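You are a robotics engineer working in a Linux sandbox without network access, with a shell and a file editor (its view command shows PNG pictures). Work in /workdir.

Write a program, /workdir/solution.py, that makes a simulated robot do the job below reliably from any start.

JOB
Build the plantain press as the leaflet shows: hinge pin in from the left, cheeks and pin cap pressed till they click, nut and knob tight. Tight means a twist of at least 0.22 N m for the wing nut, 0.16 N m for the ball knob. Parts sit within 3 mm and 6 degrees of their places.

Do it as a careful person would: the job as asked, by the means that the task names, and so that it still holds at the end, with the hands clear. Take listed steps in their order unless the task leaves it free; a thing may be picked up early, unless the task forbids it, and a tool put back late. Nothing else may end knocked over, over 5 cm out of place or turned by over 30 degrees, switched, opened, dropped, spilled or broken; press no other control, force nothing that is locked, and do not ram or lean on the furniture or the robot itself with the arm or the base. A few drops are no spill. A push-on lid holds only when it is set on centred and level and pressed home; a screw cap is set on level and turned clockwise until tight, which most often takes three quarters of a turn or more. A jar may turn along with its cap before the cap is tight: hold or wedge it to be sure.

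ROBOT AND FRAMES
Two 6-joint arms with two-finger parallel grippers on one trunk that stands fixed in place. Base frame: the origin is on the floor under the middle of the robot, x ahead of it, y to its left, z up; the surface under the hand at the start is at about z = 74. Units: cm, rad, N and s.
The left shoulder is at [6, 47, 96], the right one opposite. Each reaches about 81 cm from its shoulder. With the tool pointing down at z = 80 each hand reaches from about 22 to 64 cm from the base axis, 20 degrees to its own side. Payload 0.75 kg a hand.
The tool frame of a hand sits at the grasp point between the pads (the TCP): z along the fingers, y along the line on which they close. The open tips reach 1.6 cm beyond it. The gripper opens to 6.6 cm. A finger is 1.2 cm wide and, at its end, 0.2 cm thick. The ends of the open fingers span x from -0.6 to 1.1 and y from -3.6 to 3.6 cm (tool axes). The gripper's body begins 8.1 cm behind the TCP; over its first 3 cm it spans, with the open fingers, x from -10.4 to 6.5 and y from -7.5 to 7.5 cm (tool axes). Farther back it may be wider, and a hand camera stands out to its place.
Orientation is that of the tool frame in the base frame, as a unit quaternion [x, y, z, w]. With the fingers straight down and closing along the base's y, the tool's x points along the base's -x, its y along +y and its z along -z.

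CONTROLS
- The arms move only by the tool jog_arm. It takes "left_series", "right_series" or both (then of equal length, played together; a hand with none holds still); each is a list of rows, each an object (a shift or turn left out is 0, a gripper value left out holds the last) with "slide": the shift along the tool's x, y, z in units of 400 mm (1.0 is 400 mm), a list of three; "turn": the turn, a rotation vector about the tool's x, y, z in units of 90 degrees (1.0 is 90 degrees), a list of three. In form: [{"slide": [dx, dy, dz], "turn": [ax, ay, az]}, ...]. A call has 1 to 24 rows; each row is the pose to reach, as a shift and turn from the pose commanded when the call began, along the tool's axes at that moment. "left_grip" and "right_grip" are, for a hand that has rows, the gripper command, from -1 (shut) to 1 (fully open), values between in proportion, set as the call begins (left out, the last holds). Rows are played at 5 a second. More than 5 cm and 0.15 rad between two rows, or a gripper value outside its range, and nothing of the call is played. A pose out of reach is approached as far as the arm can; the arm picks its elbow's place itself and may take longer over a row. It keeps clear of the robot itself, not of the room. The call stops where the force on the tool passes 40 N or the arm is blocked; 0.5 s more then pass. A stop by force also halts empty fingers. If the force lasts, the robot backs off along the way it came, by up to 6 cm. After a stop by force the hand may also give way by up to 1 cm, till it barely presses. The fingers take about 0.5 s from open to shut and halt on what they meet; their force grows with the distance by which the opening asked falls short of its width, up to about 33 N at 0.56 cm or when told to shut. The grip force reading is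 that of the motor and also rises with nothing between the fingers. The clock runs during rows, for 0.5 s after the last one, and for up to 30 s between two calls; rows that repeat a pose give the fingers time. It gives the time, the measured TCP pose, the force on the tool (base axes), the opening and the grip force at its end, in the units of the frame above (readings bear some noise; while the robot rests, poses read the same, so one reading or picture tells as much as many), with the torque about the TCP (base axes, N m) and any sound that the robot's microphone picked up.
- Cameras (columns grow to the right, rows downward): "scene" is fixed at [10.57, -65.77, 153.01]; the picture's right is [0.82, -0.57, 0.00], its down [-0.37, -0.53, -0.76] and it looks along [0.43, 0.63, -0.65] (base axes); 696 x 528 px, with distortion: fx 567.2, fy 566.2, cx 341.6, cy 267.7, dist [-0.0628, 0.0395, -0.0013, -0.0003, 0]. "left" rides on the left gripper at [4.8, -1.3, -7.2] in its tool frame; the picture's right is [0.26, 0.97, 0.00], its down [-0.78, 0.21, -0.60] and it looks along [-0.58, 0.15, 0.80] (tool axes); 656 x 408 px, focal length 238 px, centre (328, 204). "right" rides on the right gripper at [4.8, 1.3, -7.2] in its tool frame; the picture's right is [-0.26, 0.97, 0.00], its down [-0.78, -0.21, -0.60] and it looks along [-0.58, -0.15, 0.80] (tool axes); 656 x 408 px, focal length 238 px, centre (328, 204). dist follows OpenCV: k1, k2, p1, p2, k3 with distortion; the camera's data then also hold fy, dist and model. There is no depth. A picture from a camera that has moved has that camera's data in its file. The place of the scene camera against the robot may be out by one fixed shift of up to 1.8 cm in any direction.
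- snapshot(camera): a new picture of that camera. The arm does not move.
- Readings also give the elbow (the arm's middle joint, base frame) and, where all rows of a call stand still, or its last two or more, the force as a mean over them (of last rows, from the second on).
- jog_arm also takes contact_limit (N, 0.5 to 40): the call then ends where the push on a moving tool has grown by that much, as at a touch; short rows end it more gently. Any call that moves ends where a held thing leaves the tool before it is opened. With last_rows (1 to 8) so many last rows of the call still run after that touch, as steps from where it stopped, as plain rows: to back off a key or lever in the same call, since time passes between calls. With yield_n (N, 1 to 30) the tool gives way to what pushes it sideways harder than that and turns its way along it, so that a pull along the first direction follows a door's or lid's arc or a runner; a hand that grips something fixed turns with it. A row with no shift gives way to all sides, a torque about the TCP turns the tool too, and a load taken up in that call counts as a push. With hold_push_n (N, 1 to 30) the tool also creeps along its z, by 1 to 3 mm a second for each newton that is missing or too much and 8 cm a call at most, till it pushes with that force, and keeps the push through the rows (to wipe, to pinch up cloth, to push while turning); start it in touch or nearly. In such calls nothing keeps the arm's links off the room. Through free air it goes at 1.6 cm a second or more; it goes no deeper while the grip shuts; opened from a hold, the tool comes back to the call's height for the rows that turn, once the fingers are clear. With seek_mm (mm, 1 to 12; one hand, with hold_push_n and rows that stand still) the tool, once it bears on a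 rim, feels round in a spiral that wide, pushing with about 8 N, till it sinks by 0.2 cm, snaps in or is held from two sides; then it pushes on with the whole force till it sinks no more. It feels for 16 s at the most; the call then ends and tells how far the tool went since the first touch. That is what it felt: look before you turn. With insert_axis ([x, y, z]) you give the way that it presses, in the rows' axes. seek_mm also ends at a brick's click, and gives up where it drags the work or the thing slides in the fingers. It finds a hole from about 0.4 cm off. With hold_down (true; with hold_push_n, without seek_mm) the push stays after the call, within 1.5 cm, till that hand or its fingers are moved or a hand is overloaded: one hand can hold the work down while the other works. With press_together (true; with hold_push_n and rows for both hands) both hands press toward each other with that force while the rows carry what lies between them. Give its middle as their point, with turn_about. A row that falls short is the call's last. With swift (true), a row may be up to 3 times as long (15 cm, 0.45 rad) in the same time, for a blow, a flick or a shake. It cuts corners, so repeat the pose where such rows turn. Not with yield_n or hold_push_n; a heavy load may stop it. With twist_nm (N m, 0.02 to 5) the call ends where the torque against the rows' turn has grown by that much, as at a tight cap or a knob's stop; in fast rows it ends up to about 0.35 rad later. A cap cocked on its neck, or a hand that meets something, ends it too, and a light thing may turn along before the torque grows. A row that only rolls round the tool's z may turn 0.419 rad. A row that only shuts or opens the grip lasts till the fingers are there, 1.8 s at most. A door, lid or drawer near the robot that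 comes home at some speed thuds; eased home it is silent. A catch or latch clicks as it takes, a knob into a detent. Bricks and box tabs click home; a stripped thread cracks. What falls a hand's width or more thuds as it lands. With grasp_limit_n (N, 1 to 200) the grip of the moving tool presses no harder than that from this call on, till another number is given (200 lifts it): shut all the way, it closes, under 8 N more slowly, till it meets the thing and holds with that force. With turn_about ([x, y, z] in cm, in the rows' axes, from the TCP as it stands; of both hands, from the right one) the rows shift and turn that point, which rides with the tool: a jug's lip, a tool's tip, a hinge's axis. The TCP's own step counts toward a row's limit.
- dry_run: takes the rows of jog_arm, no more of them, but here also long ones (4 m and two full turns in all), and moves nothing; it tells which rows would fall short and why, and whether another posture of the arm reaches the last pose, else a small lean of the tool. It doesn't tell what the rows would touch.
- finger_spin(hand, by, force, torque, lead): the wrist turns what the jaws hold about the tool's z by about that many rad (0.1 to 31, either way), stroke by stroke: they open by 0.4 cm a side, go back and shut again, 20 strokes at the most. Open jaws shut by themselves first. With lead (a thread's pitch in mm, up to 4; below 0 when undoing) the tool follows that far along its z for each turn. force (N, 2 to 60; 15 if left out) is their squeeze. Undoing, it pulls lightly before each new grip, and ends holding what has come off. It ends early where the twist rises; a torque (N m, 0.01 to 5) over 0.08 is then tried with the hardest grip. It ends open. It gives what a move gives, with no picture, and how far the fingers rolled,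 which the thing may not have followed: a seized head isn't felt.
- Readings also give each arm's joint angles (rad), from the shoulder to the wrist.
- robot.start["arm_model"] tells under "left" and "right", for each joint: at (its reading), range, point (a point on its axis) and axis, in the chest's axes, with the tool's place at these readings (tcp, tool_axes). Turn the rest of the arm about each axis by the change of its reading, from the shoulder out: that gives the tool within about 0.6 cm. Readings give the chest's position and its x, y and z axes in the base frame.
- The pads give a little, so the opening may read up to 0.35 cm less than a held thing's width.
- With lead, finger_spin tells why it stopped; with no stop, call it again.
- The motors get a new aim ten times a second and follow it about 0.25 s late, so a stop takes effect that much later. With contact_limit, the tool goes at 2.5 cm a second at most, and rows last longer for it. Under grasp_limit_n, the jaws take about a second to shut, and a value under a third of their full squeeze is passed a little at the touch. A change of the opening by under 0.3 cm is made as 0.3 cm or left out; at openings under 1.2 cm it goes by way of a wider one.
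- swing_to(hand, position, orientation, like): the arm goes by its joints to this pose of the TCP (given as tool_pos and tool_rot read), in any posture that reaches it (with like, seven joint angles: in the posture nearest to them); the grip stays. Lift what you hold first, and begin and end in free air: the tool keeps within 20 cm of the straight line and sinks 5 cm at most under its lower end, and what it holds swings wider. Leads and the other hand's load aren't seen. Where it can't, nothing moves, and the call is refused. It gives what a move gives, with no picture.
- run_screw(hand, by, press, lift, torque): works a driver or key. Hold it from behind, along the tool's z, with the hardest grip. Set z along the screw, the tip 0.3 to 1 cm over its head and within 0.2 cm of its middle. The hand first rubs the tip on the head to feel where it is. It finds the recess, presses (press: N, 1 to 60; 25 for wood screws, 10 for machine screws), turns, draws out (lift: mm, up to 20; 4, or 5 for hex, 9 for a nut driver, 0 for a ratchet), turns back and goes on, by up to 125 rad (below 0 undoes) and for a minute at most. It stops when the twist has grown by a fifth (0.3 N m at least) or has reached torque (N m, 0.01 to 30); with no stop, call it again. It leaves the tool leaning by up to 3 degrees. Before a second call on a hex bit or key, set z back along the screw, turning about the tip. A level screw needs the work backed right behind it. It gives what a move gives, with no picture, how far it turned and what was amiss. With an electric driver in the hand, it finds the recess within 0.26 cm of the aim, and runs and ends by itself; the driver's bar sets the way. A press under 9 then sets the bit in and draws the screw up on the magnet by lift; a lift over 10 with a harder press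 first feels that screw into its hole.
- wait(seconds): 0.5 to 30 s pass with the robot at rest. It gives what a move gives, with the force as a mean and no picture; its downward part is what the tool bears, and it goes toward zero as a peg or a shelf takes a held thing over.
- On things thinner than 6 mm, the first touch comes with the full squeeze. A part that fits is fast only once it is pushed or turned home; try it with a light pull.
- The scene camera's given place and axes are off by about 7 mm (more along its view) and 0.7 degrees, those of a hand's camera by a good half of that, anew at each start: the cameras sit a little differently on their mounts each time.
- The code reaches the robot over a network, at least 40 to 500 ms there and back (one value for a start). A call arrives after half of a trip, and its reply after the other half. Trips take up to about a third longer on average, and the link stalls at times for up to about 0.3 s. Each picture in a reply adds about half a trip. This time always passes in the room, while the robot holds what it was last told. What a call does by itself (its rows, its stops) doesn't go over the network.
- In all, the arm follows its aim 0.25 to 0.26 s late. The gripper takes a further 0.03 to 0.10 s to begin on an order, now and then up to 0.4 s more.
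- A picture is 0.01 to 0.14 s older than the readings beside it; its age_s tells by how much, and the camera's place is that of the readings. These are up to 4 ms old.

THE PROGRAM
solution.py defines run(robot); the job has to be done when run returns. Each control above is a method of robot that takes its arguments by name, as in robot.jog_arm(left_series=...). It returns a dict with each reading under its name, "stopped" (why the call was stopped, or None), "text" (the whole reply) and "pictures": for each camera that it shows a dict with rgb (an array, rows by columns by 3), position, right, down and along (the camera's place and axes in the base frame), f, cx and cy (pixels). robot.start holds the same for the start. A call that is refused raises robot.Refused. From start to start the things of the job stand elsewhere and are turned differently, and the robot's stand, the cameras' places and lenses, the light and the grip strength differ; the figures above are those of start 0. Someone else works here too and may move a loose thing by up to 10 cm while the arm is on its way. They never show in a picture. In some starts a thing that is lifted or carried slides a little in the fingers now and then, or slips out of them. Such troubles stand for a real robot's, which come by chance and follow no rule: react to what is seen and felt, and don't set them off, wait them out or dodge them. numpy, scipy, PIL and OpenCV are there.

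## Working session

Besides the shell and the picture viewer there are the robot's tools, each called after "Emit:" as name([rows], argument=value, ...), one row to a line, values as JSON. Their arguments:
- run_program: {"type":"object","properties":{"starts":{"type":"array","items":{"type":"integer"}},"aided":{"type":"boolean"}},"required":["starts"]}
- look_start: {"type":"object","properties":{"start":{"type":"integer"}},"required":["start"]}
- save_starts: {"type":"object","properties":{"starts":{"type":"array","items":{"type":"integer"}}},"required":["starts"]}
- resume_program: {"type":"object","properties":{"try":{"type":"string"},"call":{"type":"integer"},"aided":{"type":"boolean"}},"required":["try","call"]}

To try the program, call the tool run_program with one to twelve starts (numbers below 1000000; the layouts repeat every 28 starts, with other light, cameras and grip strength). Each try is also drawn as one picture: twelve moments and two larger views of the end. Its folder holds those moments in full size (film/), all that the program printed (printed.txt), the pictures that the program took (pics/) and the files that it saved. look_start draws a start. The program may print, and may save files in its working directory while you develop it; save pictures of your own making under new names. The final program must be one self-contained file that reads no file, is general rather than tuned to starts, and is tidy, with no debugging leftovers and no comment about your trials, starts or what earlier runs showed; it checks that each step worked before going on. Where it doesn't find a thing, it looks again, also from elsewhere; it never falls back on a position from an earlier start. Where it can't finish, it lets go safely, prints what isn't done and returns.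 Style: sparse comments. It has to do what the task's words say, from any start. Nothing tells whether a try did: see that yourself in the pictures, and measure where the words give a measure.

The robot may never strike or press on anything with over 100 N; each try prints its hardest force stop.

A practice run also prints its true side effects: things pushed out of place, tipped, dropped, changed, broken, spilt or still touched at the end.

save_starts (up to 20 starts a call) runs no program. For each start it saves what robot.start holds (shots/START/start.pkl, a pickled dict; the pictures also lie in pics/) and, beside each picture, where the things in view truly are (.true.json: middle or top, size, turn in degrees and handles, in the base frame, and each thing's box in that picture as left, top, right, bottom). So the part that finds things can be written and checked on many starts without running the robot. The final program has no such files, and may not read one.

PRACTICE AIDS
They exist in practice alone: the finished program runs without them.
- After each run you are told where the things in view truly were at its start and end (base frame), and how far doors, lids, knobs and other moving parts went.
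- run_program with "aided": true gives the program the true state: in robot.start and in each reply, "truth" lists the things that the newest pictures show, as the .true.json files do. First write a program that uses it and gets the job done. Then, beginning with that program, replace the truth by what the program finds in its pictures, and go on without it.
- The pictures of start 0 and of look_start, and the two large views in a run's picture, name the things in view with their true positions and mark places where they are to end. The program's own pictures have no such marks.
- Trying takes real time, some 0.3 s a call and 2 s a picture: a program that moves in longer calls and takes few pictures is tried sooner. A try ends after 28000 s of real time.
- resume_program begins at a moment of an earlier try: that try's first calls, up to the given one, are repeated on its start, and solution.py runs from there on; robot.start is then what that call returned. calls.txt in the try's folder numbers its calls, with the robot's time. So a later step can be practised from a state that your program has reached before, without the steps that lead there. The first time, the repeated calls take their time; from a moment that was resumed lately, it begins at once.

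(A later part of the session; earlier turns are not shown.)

```bash
cd /workdir && ls && wc -l src/* && cat build.sh
```

```text
D.pkl
__pycache__
b1.py
b2.py
b3.py
b4.py
b5.py
bm.py
build.sh
cal.py
dbg.py
dev.py
e1.py
e2.py
e3.py
e4.py
fb.py
fd2.py
fd3.py
ff.pkl
ff.py
fitdims.py
fitdims2.py
fits.pkl
k2.py
k3.py
k4.py
k5.py
k6.py
kin.py
lay.py
lt.py
m1.py
m2.py
m3.py
m4.py
m5.py
m6.py
m7.py
mont.py
ns.py
pics
raw.py
runs
shots
show.py
solution.py
src
src_bak053
src_bak056
src_bak060
st.py
start0
sub.py
sup.py
t1.py
t10.py
t11.py
t2.py
t3.py
t4.py
t5.py
t6.py
t7.py
t8.py
t9.py
tr.py
v
zoom.py
  124 src/a_geom.py
   94 src/b_models.py
  246 src/c_vision.py
  225 src/d_arm.py
  179 src/e_scene.py
   73 src/f_plan.py
  731 src/g_job.py
 1672 total
#!/bin/bash
# usage: build.sh [main file [run checkpoint]]   (no argument: final program)
cd /workdir
if [ -n "$1" ]; then
  cat src/[a-y]_*.py dbg.py $1 > solution.py
  if [ -n "$2" ]; then python3 - "$2" "$3" <<'P'
import sys,glob,pickle,zlib,base64
f=glob.glob(f'/workdir/runs/{sys.argv[1]}*/ck_{sys.argv[2]}.pkl')[-1];b=open(f,'rb').read()
open('/workdir/solution.py','a').write('\nCHECKPOINT = %r\n'%base64.b64encode(zlib.compress(b)).decode())
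print(f.split('/')[-2],'call',pickle.loads(b)[0])
P
  else echo 'CHECKPOINT = None' >> solution.py; fi
else cat src/[a-y]_*.py | grep -v '^ *\(note\|checkpoint\)(' > solution.py; fi
python3 -m py_compile solution.py
[ -n "$4" ] && echo "FROM = '$4'" >> solution.py; true
```

```bash
cd /workdir && cat src/a_geom.py src/b_models.py
```

```text
"""Builds the plantain press with two arms, guided by the hand cameras.

Every thing is a set of convex solids whose edges are fitted to the pictures. Poses are 4 x 4 matrices, in cm.
"""
from collections import namedtuple

import cv2
import numpy as np
from scipy.spatial import ConvexHull
from scipy.spatial.transform import Rotation

inv = np.linalg.inv
norm = np.linalg.norm


def shift(x=0.0, y=0.0, z=0.0):
    T = np.eye(4)
    T[:3, 3] = x, y, z
    return T


def twist(v):
    T = shift(*v[:3])
    T[:3, :3] = Rotation.from_rotvec(v[3:]).as_matrix()
    return T


def untwist(T):
    return np.r_[T[:3, 3], Rotation.from_matrix(T[:3, :3]).as_rotvec()]


def turn(axis, degrees):
    return twist(np.r_[0, 0, 0, np.radians(degrees) * np.eye(3)['xyz'.index(axis)]])


def frame(x, y, z, origin):
    T = shift(*origin)
    T[:3, :3] = Rotation.from_matrix(np.stack([x, y, z], 1)).as_matrix()
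    return T


def flat(x, y, yaw):
    return shift(x, y, TABLE) @ turn('z', yaw)


def between(A, B, s):
    return A @ twist(s * untwist(inv(A) @ B))


def spreads(lengths, degrees):
    return np.diag(np.r_[np.broadcast_to(lengths, 3), np.radians(np.broadcast_to(degrees, 3))] ** 2)


def moved_spread(spread, T):
    """The covariance of a frame's pose, for a second frame T that is fixed in it."""
    back = T[:3, :3].T
    A = np.block([[back, back @ np.cross(np.eye(3), T[:3, 3]).T], [np.zeros((3, 3)), back]])
    return A @ spread @ A.T


def carry(T, points):
    return np.asarray(points, float) @ T[:3, :3].T + T[:3, 3]


def lattice(n):
    return np.mgrid[-n:n + 1, -n:n + 1, -n:n + 1].reshape(3, -1).T


def heading(T):
    return np.degrees(np.arctan2(T[1, 0] - T[0, 1], T[0, 0] + T[1, 1]))


def angle(T):
    return np.degrees(norm(untwist(T)[3:]))


class Shape:
    """Convex solids, each with its planes, its edges and a colour."""

    def __init__(self, solids=()):
        self.solids = list(solids)

    def __add__(self, other):
        return Shape(self.solids + other.solids)

    def at(self, T):
        back = inv(T)
        return Shape((planes @ back, carry(T, ends), sides, colour) for planes, ends, sides, colour in self.solids)

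    def corners(self):
        return np.concatenate([ends.reshape(-1, 3) for _, ends, _, _ in self.solids])


def solid(points, colour):
    hull = ConvexHull(points)
    _, first, face = np.unique(hull.equations.round(4) + 0.0, axis=0, return_index=True, return_inverse=True)
    ends, sides = [], []
    for i, corners in enumerate(hull.simplices):
        for k, j in enumerate(hull.neighbors[i]):
            if j > i and face[i] != face[j]:
                ends.append(hull.points[np.delete(corners, k)])
                sides.append((face[i], face[j]))
    return Shape([(hull.equations[first], np.array(ends), np.array(sides), colour)])


def box(x, y, z, colour):
    x, y = [(-v / 2, v / 2) if np.isscalar(v) else v for v in (x, y)]
    return solid([(a, b, c) for a in x for b in y for c in z], colour)


def lathe(profile, colour, sides=28):
    a = np.arange(sides) * 2 * np.pi / sides
    grow = 2 / (1 + np.cos(np.pi / sides))
    return solid([(grow * r * np.cos(t), grow * r * np.sin(t), z) for r, z in profile for t in a], colour)


def rod(diameter, z, colour):
    return lathe([(diameter / 2, z[0]), (diameter / 2, z[1])], colour, 28 if diameter > 1.5 else 16)


def ball(diameter, z, colour):
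    a = np.linspace(-1.45, 1.45, 13)
    return lathe(zip(diameter / 2 * np.cos(a), z + diameter / 2 * np.sin(a)), colour, 24)


TABLE = 74.0
TRUNK_FRONT = 19.0
ALONG_Y = turn('x', -90)


def finger(side):
    blade = [(x, y, 1.524) for x in (0.825, -0.15) for y in (0, 0.213)]
    blade += [(1.8, 0.55, -3.94), (-2.72, 0.712, -5.556), (1.824, 2.4, -3.447), (-2, 3, -5.8)]
    knuckle = [(1.756 + 0.974 * np.cos(a), y - 0.097 * np.sin(a), -5.223 + 0.974 * np.sin(a) + 0.099 * y)
               for y in (0.75, 2.637) for a in np.arange(32) * np.pi / 16]
    root = [(x, y, z) for x, z in ((2.4, -5.9), (2.4, -7.0), (-2.4, -5.9), (-2.4, -8.0)) for y in (0.9, 2.7)]
    return [solid(np.multiply(points, [1, side, 1]), 'finger') for points in (blade, knuckle, root)]


FINGERS = finger(-1), finger(1)


def fingers(width, pieces=(0, 1, 2)):
    return sum((FINGERS[k][i].at(shift(0, (k - 0.5) * width)) for k in (0, 1) for i in pieces), Shape())


def wing(side):
    outline = ((0.8, 0.35), (1.55, 0.6), (1.97, 1.45), (1.98, 1.95), (1.6, 2.05), (1.17, 1.8), (0.8, 1.35))
    return solid([(x, side * y, z) for y, z in outline for x in (-0.18, 0.18)], 'steel')


CHEEK = (box(4.35, 1.36, (1.5, 8.03), 'green') + box(2.95, 1.0, (0, 1.5), 'steel')
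         + rod(0.92, (-0.69, 0.69), 'slot').at(shift(z=6.1) @ ALONG_Y))
PLINTH = solid([(a * (12 - inset), b * (5.98 - inset), z) for a in (-1, 1) for b in (-1, 1)
                for inset, z in ((0, 0.17), (0, 2.33), (0.1, 2.4))], 'green')
RACK = box(5.2, 2.5, (1.0, 2.9), 'oak')
SHAPES = {
    'base': (PLINTH + rod(4.58, (2.4, 2.41), 'slot').at(shift(1.0))
             + rod(1.28, (2.4, 2.41), 'slot').at(shift(-5.5))
             + box(3.05, 1.07, (2.4, 2.41), 'slot').at(shift(8.5, 2.6))
             + box(3.05, 1.07, (2.4, 2.41), 'slot').at(shift(8.5, -2.6))),
    'press board': (box(25, 24, (0.1, 1.05), 'oak') + RACK.at(shift(7.5, 8.5)) + RACK.at(shift(7.5, 2.5))
                    + rod(2.2, (1.0, 2.7), 'oak').at(shift(-8, 6))),
    'lever board': box(25, 24, (0.1, 1.05), 'oak'),
    'right cheek': CHEEK,
    'left cheek': CHEEK,
    'cup': rod(5.82, (0.6, 2.59), 'white') + rod(4.4, (0, 0.6), 'white') + rod(4.95, (2.59, 2.6), 'hollow'),
    'stop': lathe(((1.09, 1.3), (1.09, 4.55), (0.95, 4.7)), 'black') + lathe(((0.45, 0), (0.58, 0.2), (0.58, 1.3)), 'steel', 16),
    'punch': (lathe(((1.56, 0), (2.21, 1.45), (2.21, 3.0)), 'beech') + box(1.2, 1.2, (3.0, 4.75), 'steel')
              + rod(0.78, (4.75, 7.25), 'steel')),
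    'lever': (box((-13.58, 9.27), 3.62, (0, 2.19), 'beech') + box(1.33, 1.33, (2.19, 2.2), 'bore')
              + rod(0.92, (-1.82, 1.82), 'bore').at(shift(7.5, 0, 1.1) @ ALONG_Y)
              + rod(0.76, (2.19, 3.8), 'steel').at(shift(-11.8))),
    'pin': (lathe(((0.28, -7.95), (0.4, -7.65), (0.4, 0)), 'steel', 16) + rod(1.78, (0.03, 1.18), 'steel')).at(ALONG_Y),
    'cap': (lathe(((0.85, -1.8), (0.985, -1.6), (0.985, -0.02)), 'red') + rod(0.88, (-0.02, -0.01), 'socket')).at(ALONG_Y),
    'washer': rod(2.71, (0, 0.49), 'brass') + rod(1.02, (0.49, 0.5), 'bore'),
    'nut': rod(1.73, (0, 1.19), 'steel') + rod(0.9, (-0.01, 1.2), 'bore') + wing(-1) + wing(1),
    'knob': ball(3.72, 3.15, 'black') + rod(2.42, (0.06, 1.9), 'black'),
}
HOLDERS = ['base', 'press board', 'lever board']

# Part: its board, its place on that board, its place on the base.
PARTS = {
    'right cheek': ('press board', (7.5, 2.5, 1.4), (8.5, -2.6, 0.9)),
    'left cheek': ('press board', (7.5, 8.5, 1.4), (8.5, 2.6, 0.9)),
    'cup': ('press board', (7.5, -6, 1.3), (1, 0, 1.8)),
    'stop': ('press board', (-8, 6, 1.4), (-5.5, 0, 1.1)),
    'punch': ('press board', (-7, -6, 1.2), (1, 0, 2.9)),
    'lever': ('lever board', (1.8, -7.5, 2.2), (1, 0, 5.9)),
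    'pin': ('press board', (-0.58, 6.27, 2.8), (8.5, 3.3, 7.0)),
    'cap': ('lever board', (-8, 8.4, 2.2), (8.5, -3.6, 7.0)),
    'washer': ('lever board', (-8, 1, 2.12), (1, 0, 8.1)),
    'nut': ('lever board', (0, 6, 1.2), (1, 0, 8.6)),
    'knob': ('lever board', (7.5, 4.5, 1.2), (-10.8, 0, 8.1)),
}
# Part: the part that it goes onto, and where on that one.
HOSTS = {'cap': ('pin', (0, -6.9, 0)), 'washer': ('punch', (0, 0, 5.2)), 'nut': ('punch', (0, 0, 5.7)),
         'knob': ('lever', (-11.8, 0, 2.2))}


def laid_down(part, pose):
    """The part turned as in pose, resting on a top at z = 0, with its middle over the origin."""
    corners = carry(pose, SHAPES[part].corners())
    low, high = corners.min(0), corners.max(0)
    return shift(*-(low + high)[:2] / 2, -low[2]) @ pose


def middle(part, pose):
    corners = SHAPES[part].corners()
    return carry(pose, (corners.min(0) + corners.max(0)) / 2)


def attitudes(part, step):
    """The turns of a part that look different, about step degrees apart, each laid down."""
    span = {'lever': 360, 'left cheek': 180, 'right cheek': 180, 'nut': 180, 'punch': 90}.get(part, 1)
    return [turn('z', yaw) @ laid_down(part, turn('x', tilt - 90 * (part in ('pin', 'cap'))) @ turn('z', spin))
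            for tilt in range(0, 181, step) for spin in range(0, span, step)
            for yaw in np.linspace(0, 360, int(360 / step * np.sin(np.radians(tilt))) + 1, endpoint=False)]
```

```bash
cd /workdir && cat src/d_arm.py src/f_plan.py
```

```text
class Trouble(Exception):
    pass


class Lost(Trouble):
    """A part is no longer where it was thought to be."""

    def __init__(self, text, part, pose):
        super().__init__(text)
        self.part, self.pose = part, pose


DOWN = turn('y', 180)
JOINTS = [0, 1, 3, 4, 5, 6]
FINE_JOINTS = [1, 3, 4]
STIFFNESS = np.array([70, 265, 227, 35, 58, 25.0])
FULL_OPENING = 6.6


def hand(x, y, z, yaw=0.0, tilt=0.0):
    """Tool pose with the fingers down, leaning by tilt toward the heading yaw, where its camera looks."""
    return shift(x, y, z) @ turn('z', yaw) @ turn('y', -tilt) @ DOWN


class Arm:
    """Moves in true poses: it makes up for the joints' offsets (fix) and for their friction (slack)."""

    def __init__(self, robot, side):
        self.robot, self.side = robot, side
        model, chest = robot.start['arm_model'][side], np.array(robot.start['chest position'])
        self.zero, self.limits = np.array(model['at'])[JOINTS], np.array(model['range'])[JOINTS]
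        self.points = np.array(model['point'])[JOINTS] + chest
        self.axes = np.array(model['axis'])[JOINTS]
        self.axes /= norm(self.axes, axis=1)[:, None]
        self.tool = frame(*np.array(model['tool_axes']), model['tcp'] + chest)
        self.fix = np.zeros(9)
        self.slack = np.c_[[0, -18, -8, 0, 0, 0], [5.5, 13, 7, 2, 2.5, 5]] * 1e-3
        self.doubt = np.array([np.diag([3e-3 + 0.3 * abs(sag), 0.2 * band]) ** 2 for sag, band in self.slack])
        self.held, self.in_hand, self.busy, self.heard = None, None, False, ''
        self.read(robot.start)
        self.aim = self.forward(self.q)[0]
        picture = robot.start['pictures'][side]
        self.mount = inv(self.aim) @ View(picture, None).pose
        self.grey = table_tone(picture['rgb'])

    def forward(self, q):
        T, axes, points = np.eye(4), [], []
        for axis, point, change in zip(self.axes, self.points, q - self.zero):
            axes.append(T[:3, :3] @ axis)
            points.append(carry(T, point))
            T = T @ shift(*point) @ twist(np.r_[0, 0, 0, axis * change]) @ shift(*-point)
        T = T @ self.tool
        return T, np.c_[np.cross(axes, T[:3, 3] - points), axes].T

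    def backward(self, goal, q):
        scale = np.r_[1, 1, 1, 20, 20, 20]
        for _ in range(25):
            T, jacobian = self.forward(q)
            error, jacobian = scale * np.r_[goal[:3, 3] - T[:3, 3], untwist(goal @ inv(T))[3:]], scale[:, None] * jacobian
            if norm(error) < 1e-3:
                break
            step = np.linalg.solve(jacobian.T @ jacobian + 0.02 * np.eye(6), jacobian.T @ error)
            q = q + step / max(1, abs(step).max() / 0.3)
        return q

    def posture(self, goal):
        """Rough joints for a pose, with the elbow up and the wrist not flipped."""
        x, y, z = carry(goal, [0, 0, -20]) - self.points[1]
        bearing, rise, fold = np.arctan2(y, x), np.arctan2(z, np.hypot(x, y)), np.arccos(min(norm([x, y, z]) / 60.6, 1))
        forearm = Rotation.from_euler('ZY', [bearing, np.pi / 2 - rise + fold])
        roll, pitch, spin = (forearm.inv() * Rotation.from_matrix(goal[:3, :3])).as_euler('ZYZ')
        sense = self.axes[0, 2]
        return np.array([sense * bearing, 1.375 - rise - fold, 0.196 + 2 * fold, sense * roll, pitch, sense * spin])

    def joints(self, goal, near):
        return self.backward(shift(*-self.fix[6:]) @ goal, near + self.fix[:6]) - self.fix[:6]

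    def true_pose(self, q, fix):
        return shift(*fix[6:]) @ self.forward(q + fix[:6])[0]

    @property
    def pose(self):
        return self.true_pose(self.q, self.fix)

    def stretch(self, goal):
        """Distance from the shoulder to the wrist; the straight arm has 60.6."""
        return norm(carry(goal, [0, 0, -20]) - self.points[1] - self.fix[6:])

    def read(self, reply):
        key = self.side + '_'
        T = shift(*reply[key + 'tool_pos'])
        T[:3, :3] = Rotation.from_quat(reply[key + 'tool_rot']).as_matrix()
        self.q = self.backward(T, np.array(reply[key + 'joint angles'])[JOINTS])
        self.width = reply[key + 'width']
        self.force = np.array(reply.get(key + 'mean force', reply[key + 'ft_force']))
        self.moment = np.array(reply[key + 'moment'])
        self.heard += ' '.join(line for line in reply['text'].splitlines() if line.startswith('heard'))

    def rows(self, poses):
        rows = [untwist(inv(self.aim) @ T) for T in poses]
        return [{'slide': (v[:3] / 40).tolist(), 'turn': (v[3:] / (np.pi / 2)).tolist()} for v in rows]

    def poses(self, aims):
        poses = [self.aim]
        for q in aims:
            last, T = poses[-1], self.forward(q)[0]
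            step = untwist(inv(last) @ T)
            count = int(max(norm(step[:3]) / 4.5, norm(step[3:]) / 0.14)) + 1
            poses += [between(last, T, s / count) for s in range(1, count + 1)]
        return np.array(poses[1:])

    def after(self, reply, aim):
        self.read(reply)
        self.aim = aim
        if reply['stopped']:
            self.take_over()
        if self.held and self.width < 0.4:
            part, self.held = self.held, None
            raise Lost(f'the {part} has left the fingers', part, self.pose @ self.in_hand)
        return reply['stopped']

    def take_over(self):
        """Makes the commanded pose a known one; rows count from it."""
        q = self.q + self.slack[:, 0]
        self.aim = self.forward(q)[0]
        self.read(self.robot.swing_to(hand=self.side, position=self.aim[:3, 3].tolist(), like=np.insert(q, 2, 0).tolist(),
                                      orientation=Rotation.from_matrix(self.aim[:3, :3]).as_quat().tolist()))

    def play(self, aims, **options):
        """Sends joint aims, at most 24 to a call. Returns why they were stopped, or None."""
        poses = self.poses(aims)
        for part in np.array_split(poses, -(-len(poses) // 24)):
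            stopped = self.after(self.robot.jog_arm(**{self.side + '_series': self.rows(part)}, **options), part[-1])
            if stopped:
                return stopped

    def path(self, goals, pace):
        """Joint aims along straight lines, each ahead of its joint by the friction; also the last joints."""
        start, q, way, aims = self.pose, self.q, np.zeros(6), []
        for goal in goals:
            move = untwist(inv(start) @ goal)
            count = int(max(norm(move[:3]) / pace, norm(move[3:]) / 0.08, 0) * 1.25) + 1
            for s in np.arange(1, count + 1) / count:
                q, last = self.joints(between(start, goal, s - 0.25 * np.sin(2 * np.pi * s) / (2 * np.pi)), q), q
                way = np.clip(way + (q - last) / 1.5e-3, -1, 1)
                aims.append(q + self.slack[:, 0] + way * self.slack[:, 1])
            start = goal
        if norm(self.true_pose(q, self.fix)[:3, 3] - start[:3, 3]) > 0.5:
            raise Trouble(f'the {self.side} hand cannot reach {start[:3, 3].round()}')
        return aims, q, way

    def learn(self, q, way, travel, noise):
        """Updates each joint's sag and friction from how far it fell short of q."""
        self.doubt[:, 0, 0] += (2e-4 + min(travel, 0.7) * np.array([1, 5, 3, 2, 2, 1]) * 1e-3) ** 2
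        self.doubt[:, 1, 1] += (0.02 * self.slack[:, 1]) ** 2
        for j in np.flatnonzero(abs(way) == 1):
            h = np.array([1, way[j]])
            gain = self.doubt[j] @ h / (h @ self.doubt[j] @ h + noise ** 2)
            self.slack[j] += gain * np.clip(q[j] - self.q[j], -0.015, 0.015)
            self.doubt[j] -= np.outer(gain, h @ self.doubt[j])

    def move(self, *goals, pace=2.5, free=True, **options):
        aims, q, way = self.path(goals, pace)
        travel = abs(q - self.q).max()
        rest = q + self.slack[:, 0] + 0.3 * way * self.slack[:, 1]
        stopped = self.play(aims + [aims[-1], rest], **options)
        if free and not stopped:
            self.learn(q, way, travel, 2.5e-3 if pace < 1.3 else 5e-3)
        return stopped

    def swings(self, point):
        """How a point of the tool moves with each joint."""
        T, jacobian = self.forward(self.q + self.fix[:6])
        return jacobian[:3] + np.cross(jacobian[3:].T, T[:3, :3] @ point).T

    def fine_step(self, point, step):
        """Turns of the shoulder and the wrist that shift this point of the tool; the other joints stay stuck."""
        jacobian, change = self.swings(point)[:, FINE_JOINTS], np.zeros(6)
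        change[FINE_JOINTS] = np.linalg.solve(jacobian.T @ jacobian + 4 * np.eye(3), jacobian.T @ step)
        return change

    def creep(self, change):
        lead, still = np.where(abs(change) > 8e-4, np.sign(change), 0) * self.slack[:, 1], self.q + self.slack[:, 0]
        count = 2 + int(abs(change).max() / 6e-3)
        aims = [still + lead + change * s / count for s in range(1, count + 1)]
        return self.play(aims + [aims[-1], aims[-1] - 0.7 * lead])

    def settle(self, goal, point, way, within):
        """Brings a point of the tool to its place, most exactly across the direction way."""
        place = carry(goal, point)
        for _ in range(6):
            miss = place - carry(self.pose, point)
            if norm(miss) > 0.35 or angle(inv(goal) @ self.pose) > 1.0:
                self.move(goal, pace=0.5)
            elif norm(miss - 0.7 * (miss @ way) * way / (way @ way)) > within:
                self.creep(self.fine_step(point, miss))
            else:
                break

    def leaning(self, q, force):
        """Joint aims that press with this force (base axes) on what holds the tool at q."""
        push = self.forward(q)[1][:3].T @ force / 100 / STIFFNESS
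        return q + self.slack[:, 0] + push

    def stir(self, point, place, way, force, radius):
        """Presses lightly along way while a point of the tool circles about a place."""
        across = np.linalg.svd(way[None])[2][1:]
        off = across.T @ across @ (place - carry(self.pose, point))
        start = self.leaning(self.q, force * way)
        start += np.clip((start - self.q - self.slack[:, 0]) / 2e-3, -1, 1) * self.slack[:, 1]
        circles = [radius * (0.3 + 0.7 * s) * np.array([np.cos(19 * s), np.sin(19 * s)]) for s in np.linspace(0, 1, 21)]
        return self.play([start + self.fine_step(point, off + c @ across) for c in circles] + [start, start])

    def opening(self, width):
        return {self.side + '_grip': float(np.clip(2 * width / FULL_OPENING - 1, -1, 1))}

    def grip(self, width, rows=4):
        return self.play([self.q + self.slack[:, 0]] * rows, **self.opening(width))

    def roll(self, q, degrees, wait, **options):
        """Holds the joint aims q for some rows, then turns the hand clockwise."""
        start, count = self.forward(q)[0], int(abs(degrees) / 23) + 1
        poses = [start] * wait + [start @ turn('z', degrees * s / count) for s in range(1, count + 1)]
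        return self.after(self.robot.jog_arm(**{self.side + '_series': self.rows(poses)}, **options), poses[-1])


PINCH = np.array([0.33, 0.0, 1.2])
FINGERTIP = np.array([0.34, 0.0, 1.52])
DOWNWARD = np.array([0.0, 0.0, -1.0])
REACH = 59.3
SAFE_HEIGHT = TABLE + 19


def outline(shape, count=5):
    ends = np.concatenate([s[1] for s in shape.solids])
    return np.concatenate([ends[:, 0] + s * (ends[:, 1] - ends[:, 0]) for s in np.linspace(0, 1, count)])


def gripper(arm, width):
    """Points on the outside of the hand, in the tool's frame."""
    body = box((-3, 3), 15, (-11, -8.1), 'black') + box((-10.4, 3), 5, (-18, -8.6), 'black')
    camera = box(3.2, 3.2, (-2.8, 0.1), 'black').at(arm.mount)
    return np.r_[outline(fingers(width, (0,)), 8), outline(fingers(width, (2,)) + camera, 3), outline(body)]


def distance(points, shape):
    """Roughly how far the points stay from the shape, 3 cm at most."""
    return min([(points @ s[0][:, :3].T + s[0][:, 3]).max(1).min() for s in shape.solids] + [3.0])


def pulled_in(arm, goal):
    toward = (arm.points[1] - carry(goal, [0, 0, -20])) * [1, 1, 0]
    while arm.stretch(goal) > REACH - 0.5:
        goal = shift(*0.3 * toward / norm(toward)) @ goal
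    return goal


def within_reach(arm, poses):
    return next((T for T in poses if arm.stretch(shift(z=2) @ T) < REACH - 0.7), poses[-1])


def raised(arm, pose):
    return pulled_in(arm, shift(z=max(SAFE_HEIGHT - pose[2, 3], 0)) @ pose)


def waypoints(arm, start, end):
    """Poses on the straight way from start to end, turned the way round that the wrist's joints allow."""
    first, last, poses = arm.posture(start), arm.posture(end), []
    count = int(abs(last - first)[3:].max() / 0.9) + 1
    for s in np.arange(1, count) / count:
        pose = arm.forward(first + s * (last - first))[0]
        pose[:3, 3] = (start + s * (end - start))[:3, 3]
        poses.append(pulled_in(arm, pose))
    return [start, *poses, end]


def askew(arm, point, direction):
    """How far a direction at this point is off the line from the shoulder, as a cost."""
    return (np.degrees(np.angle(complex(*direction[:2]) / complex(*(point - arm.points[1])[:2]))) / 70) ** 2


def strain(arm, goal, points, obstacles):
    """How awkward it is to come down to this pose and to leave it upward."""
    stretch = max(arm.stretch(goal), arm.stretch(shift(z=3.5) @ goal))
    if stretch > REACH:
        return 100 + stretch
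    points = carry(goal, points)
    room = min(distance(np.r_[points, points + [0, 0, 2], points + [0, 0, 5]], obstacles),
               points[:, 2].min() - TABLE + 0.5)
    q = np.array([arm.posture(goal), arm.posture(shift(z=12) @ goal)])
    margin = min((q - arm.limits[:, 0]).min(), (arm.limits[:, 1] - q).min(), (np.pi - abs(q[1] - q[0]).max()) / 6)
    return (0.25 * max(stretch - 55, 0) ** 2 + 6 * max(1.2 - room, 0) ** 2 + 30 * max(0.2 - room, 0)
            + askew(arm, goal[:3, 3], -goal[:3, 0]) + 300 * max(0.2 - margin, 0) + 40 * max(0.3 - q[0, 4], 0))


def grip_pose(point, yaw=0.0, tilt=0.0, roll=0.0):
    return shift(*point) @ turn('z', yaw) @ turn('x', roll) @ hand(0, 0, 0, 0, tilt) @ shift(*-PINCH)
```

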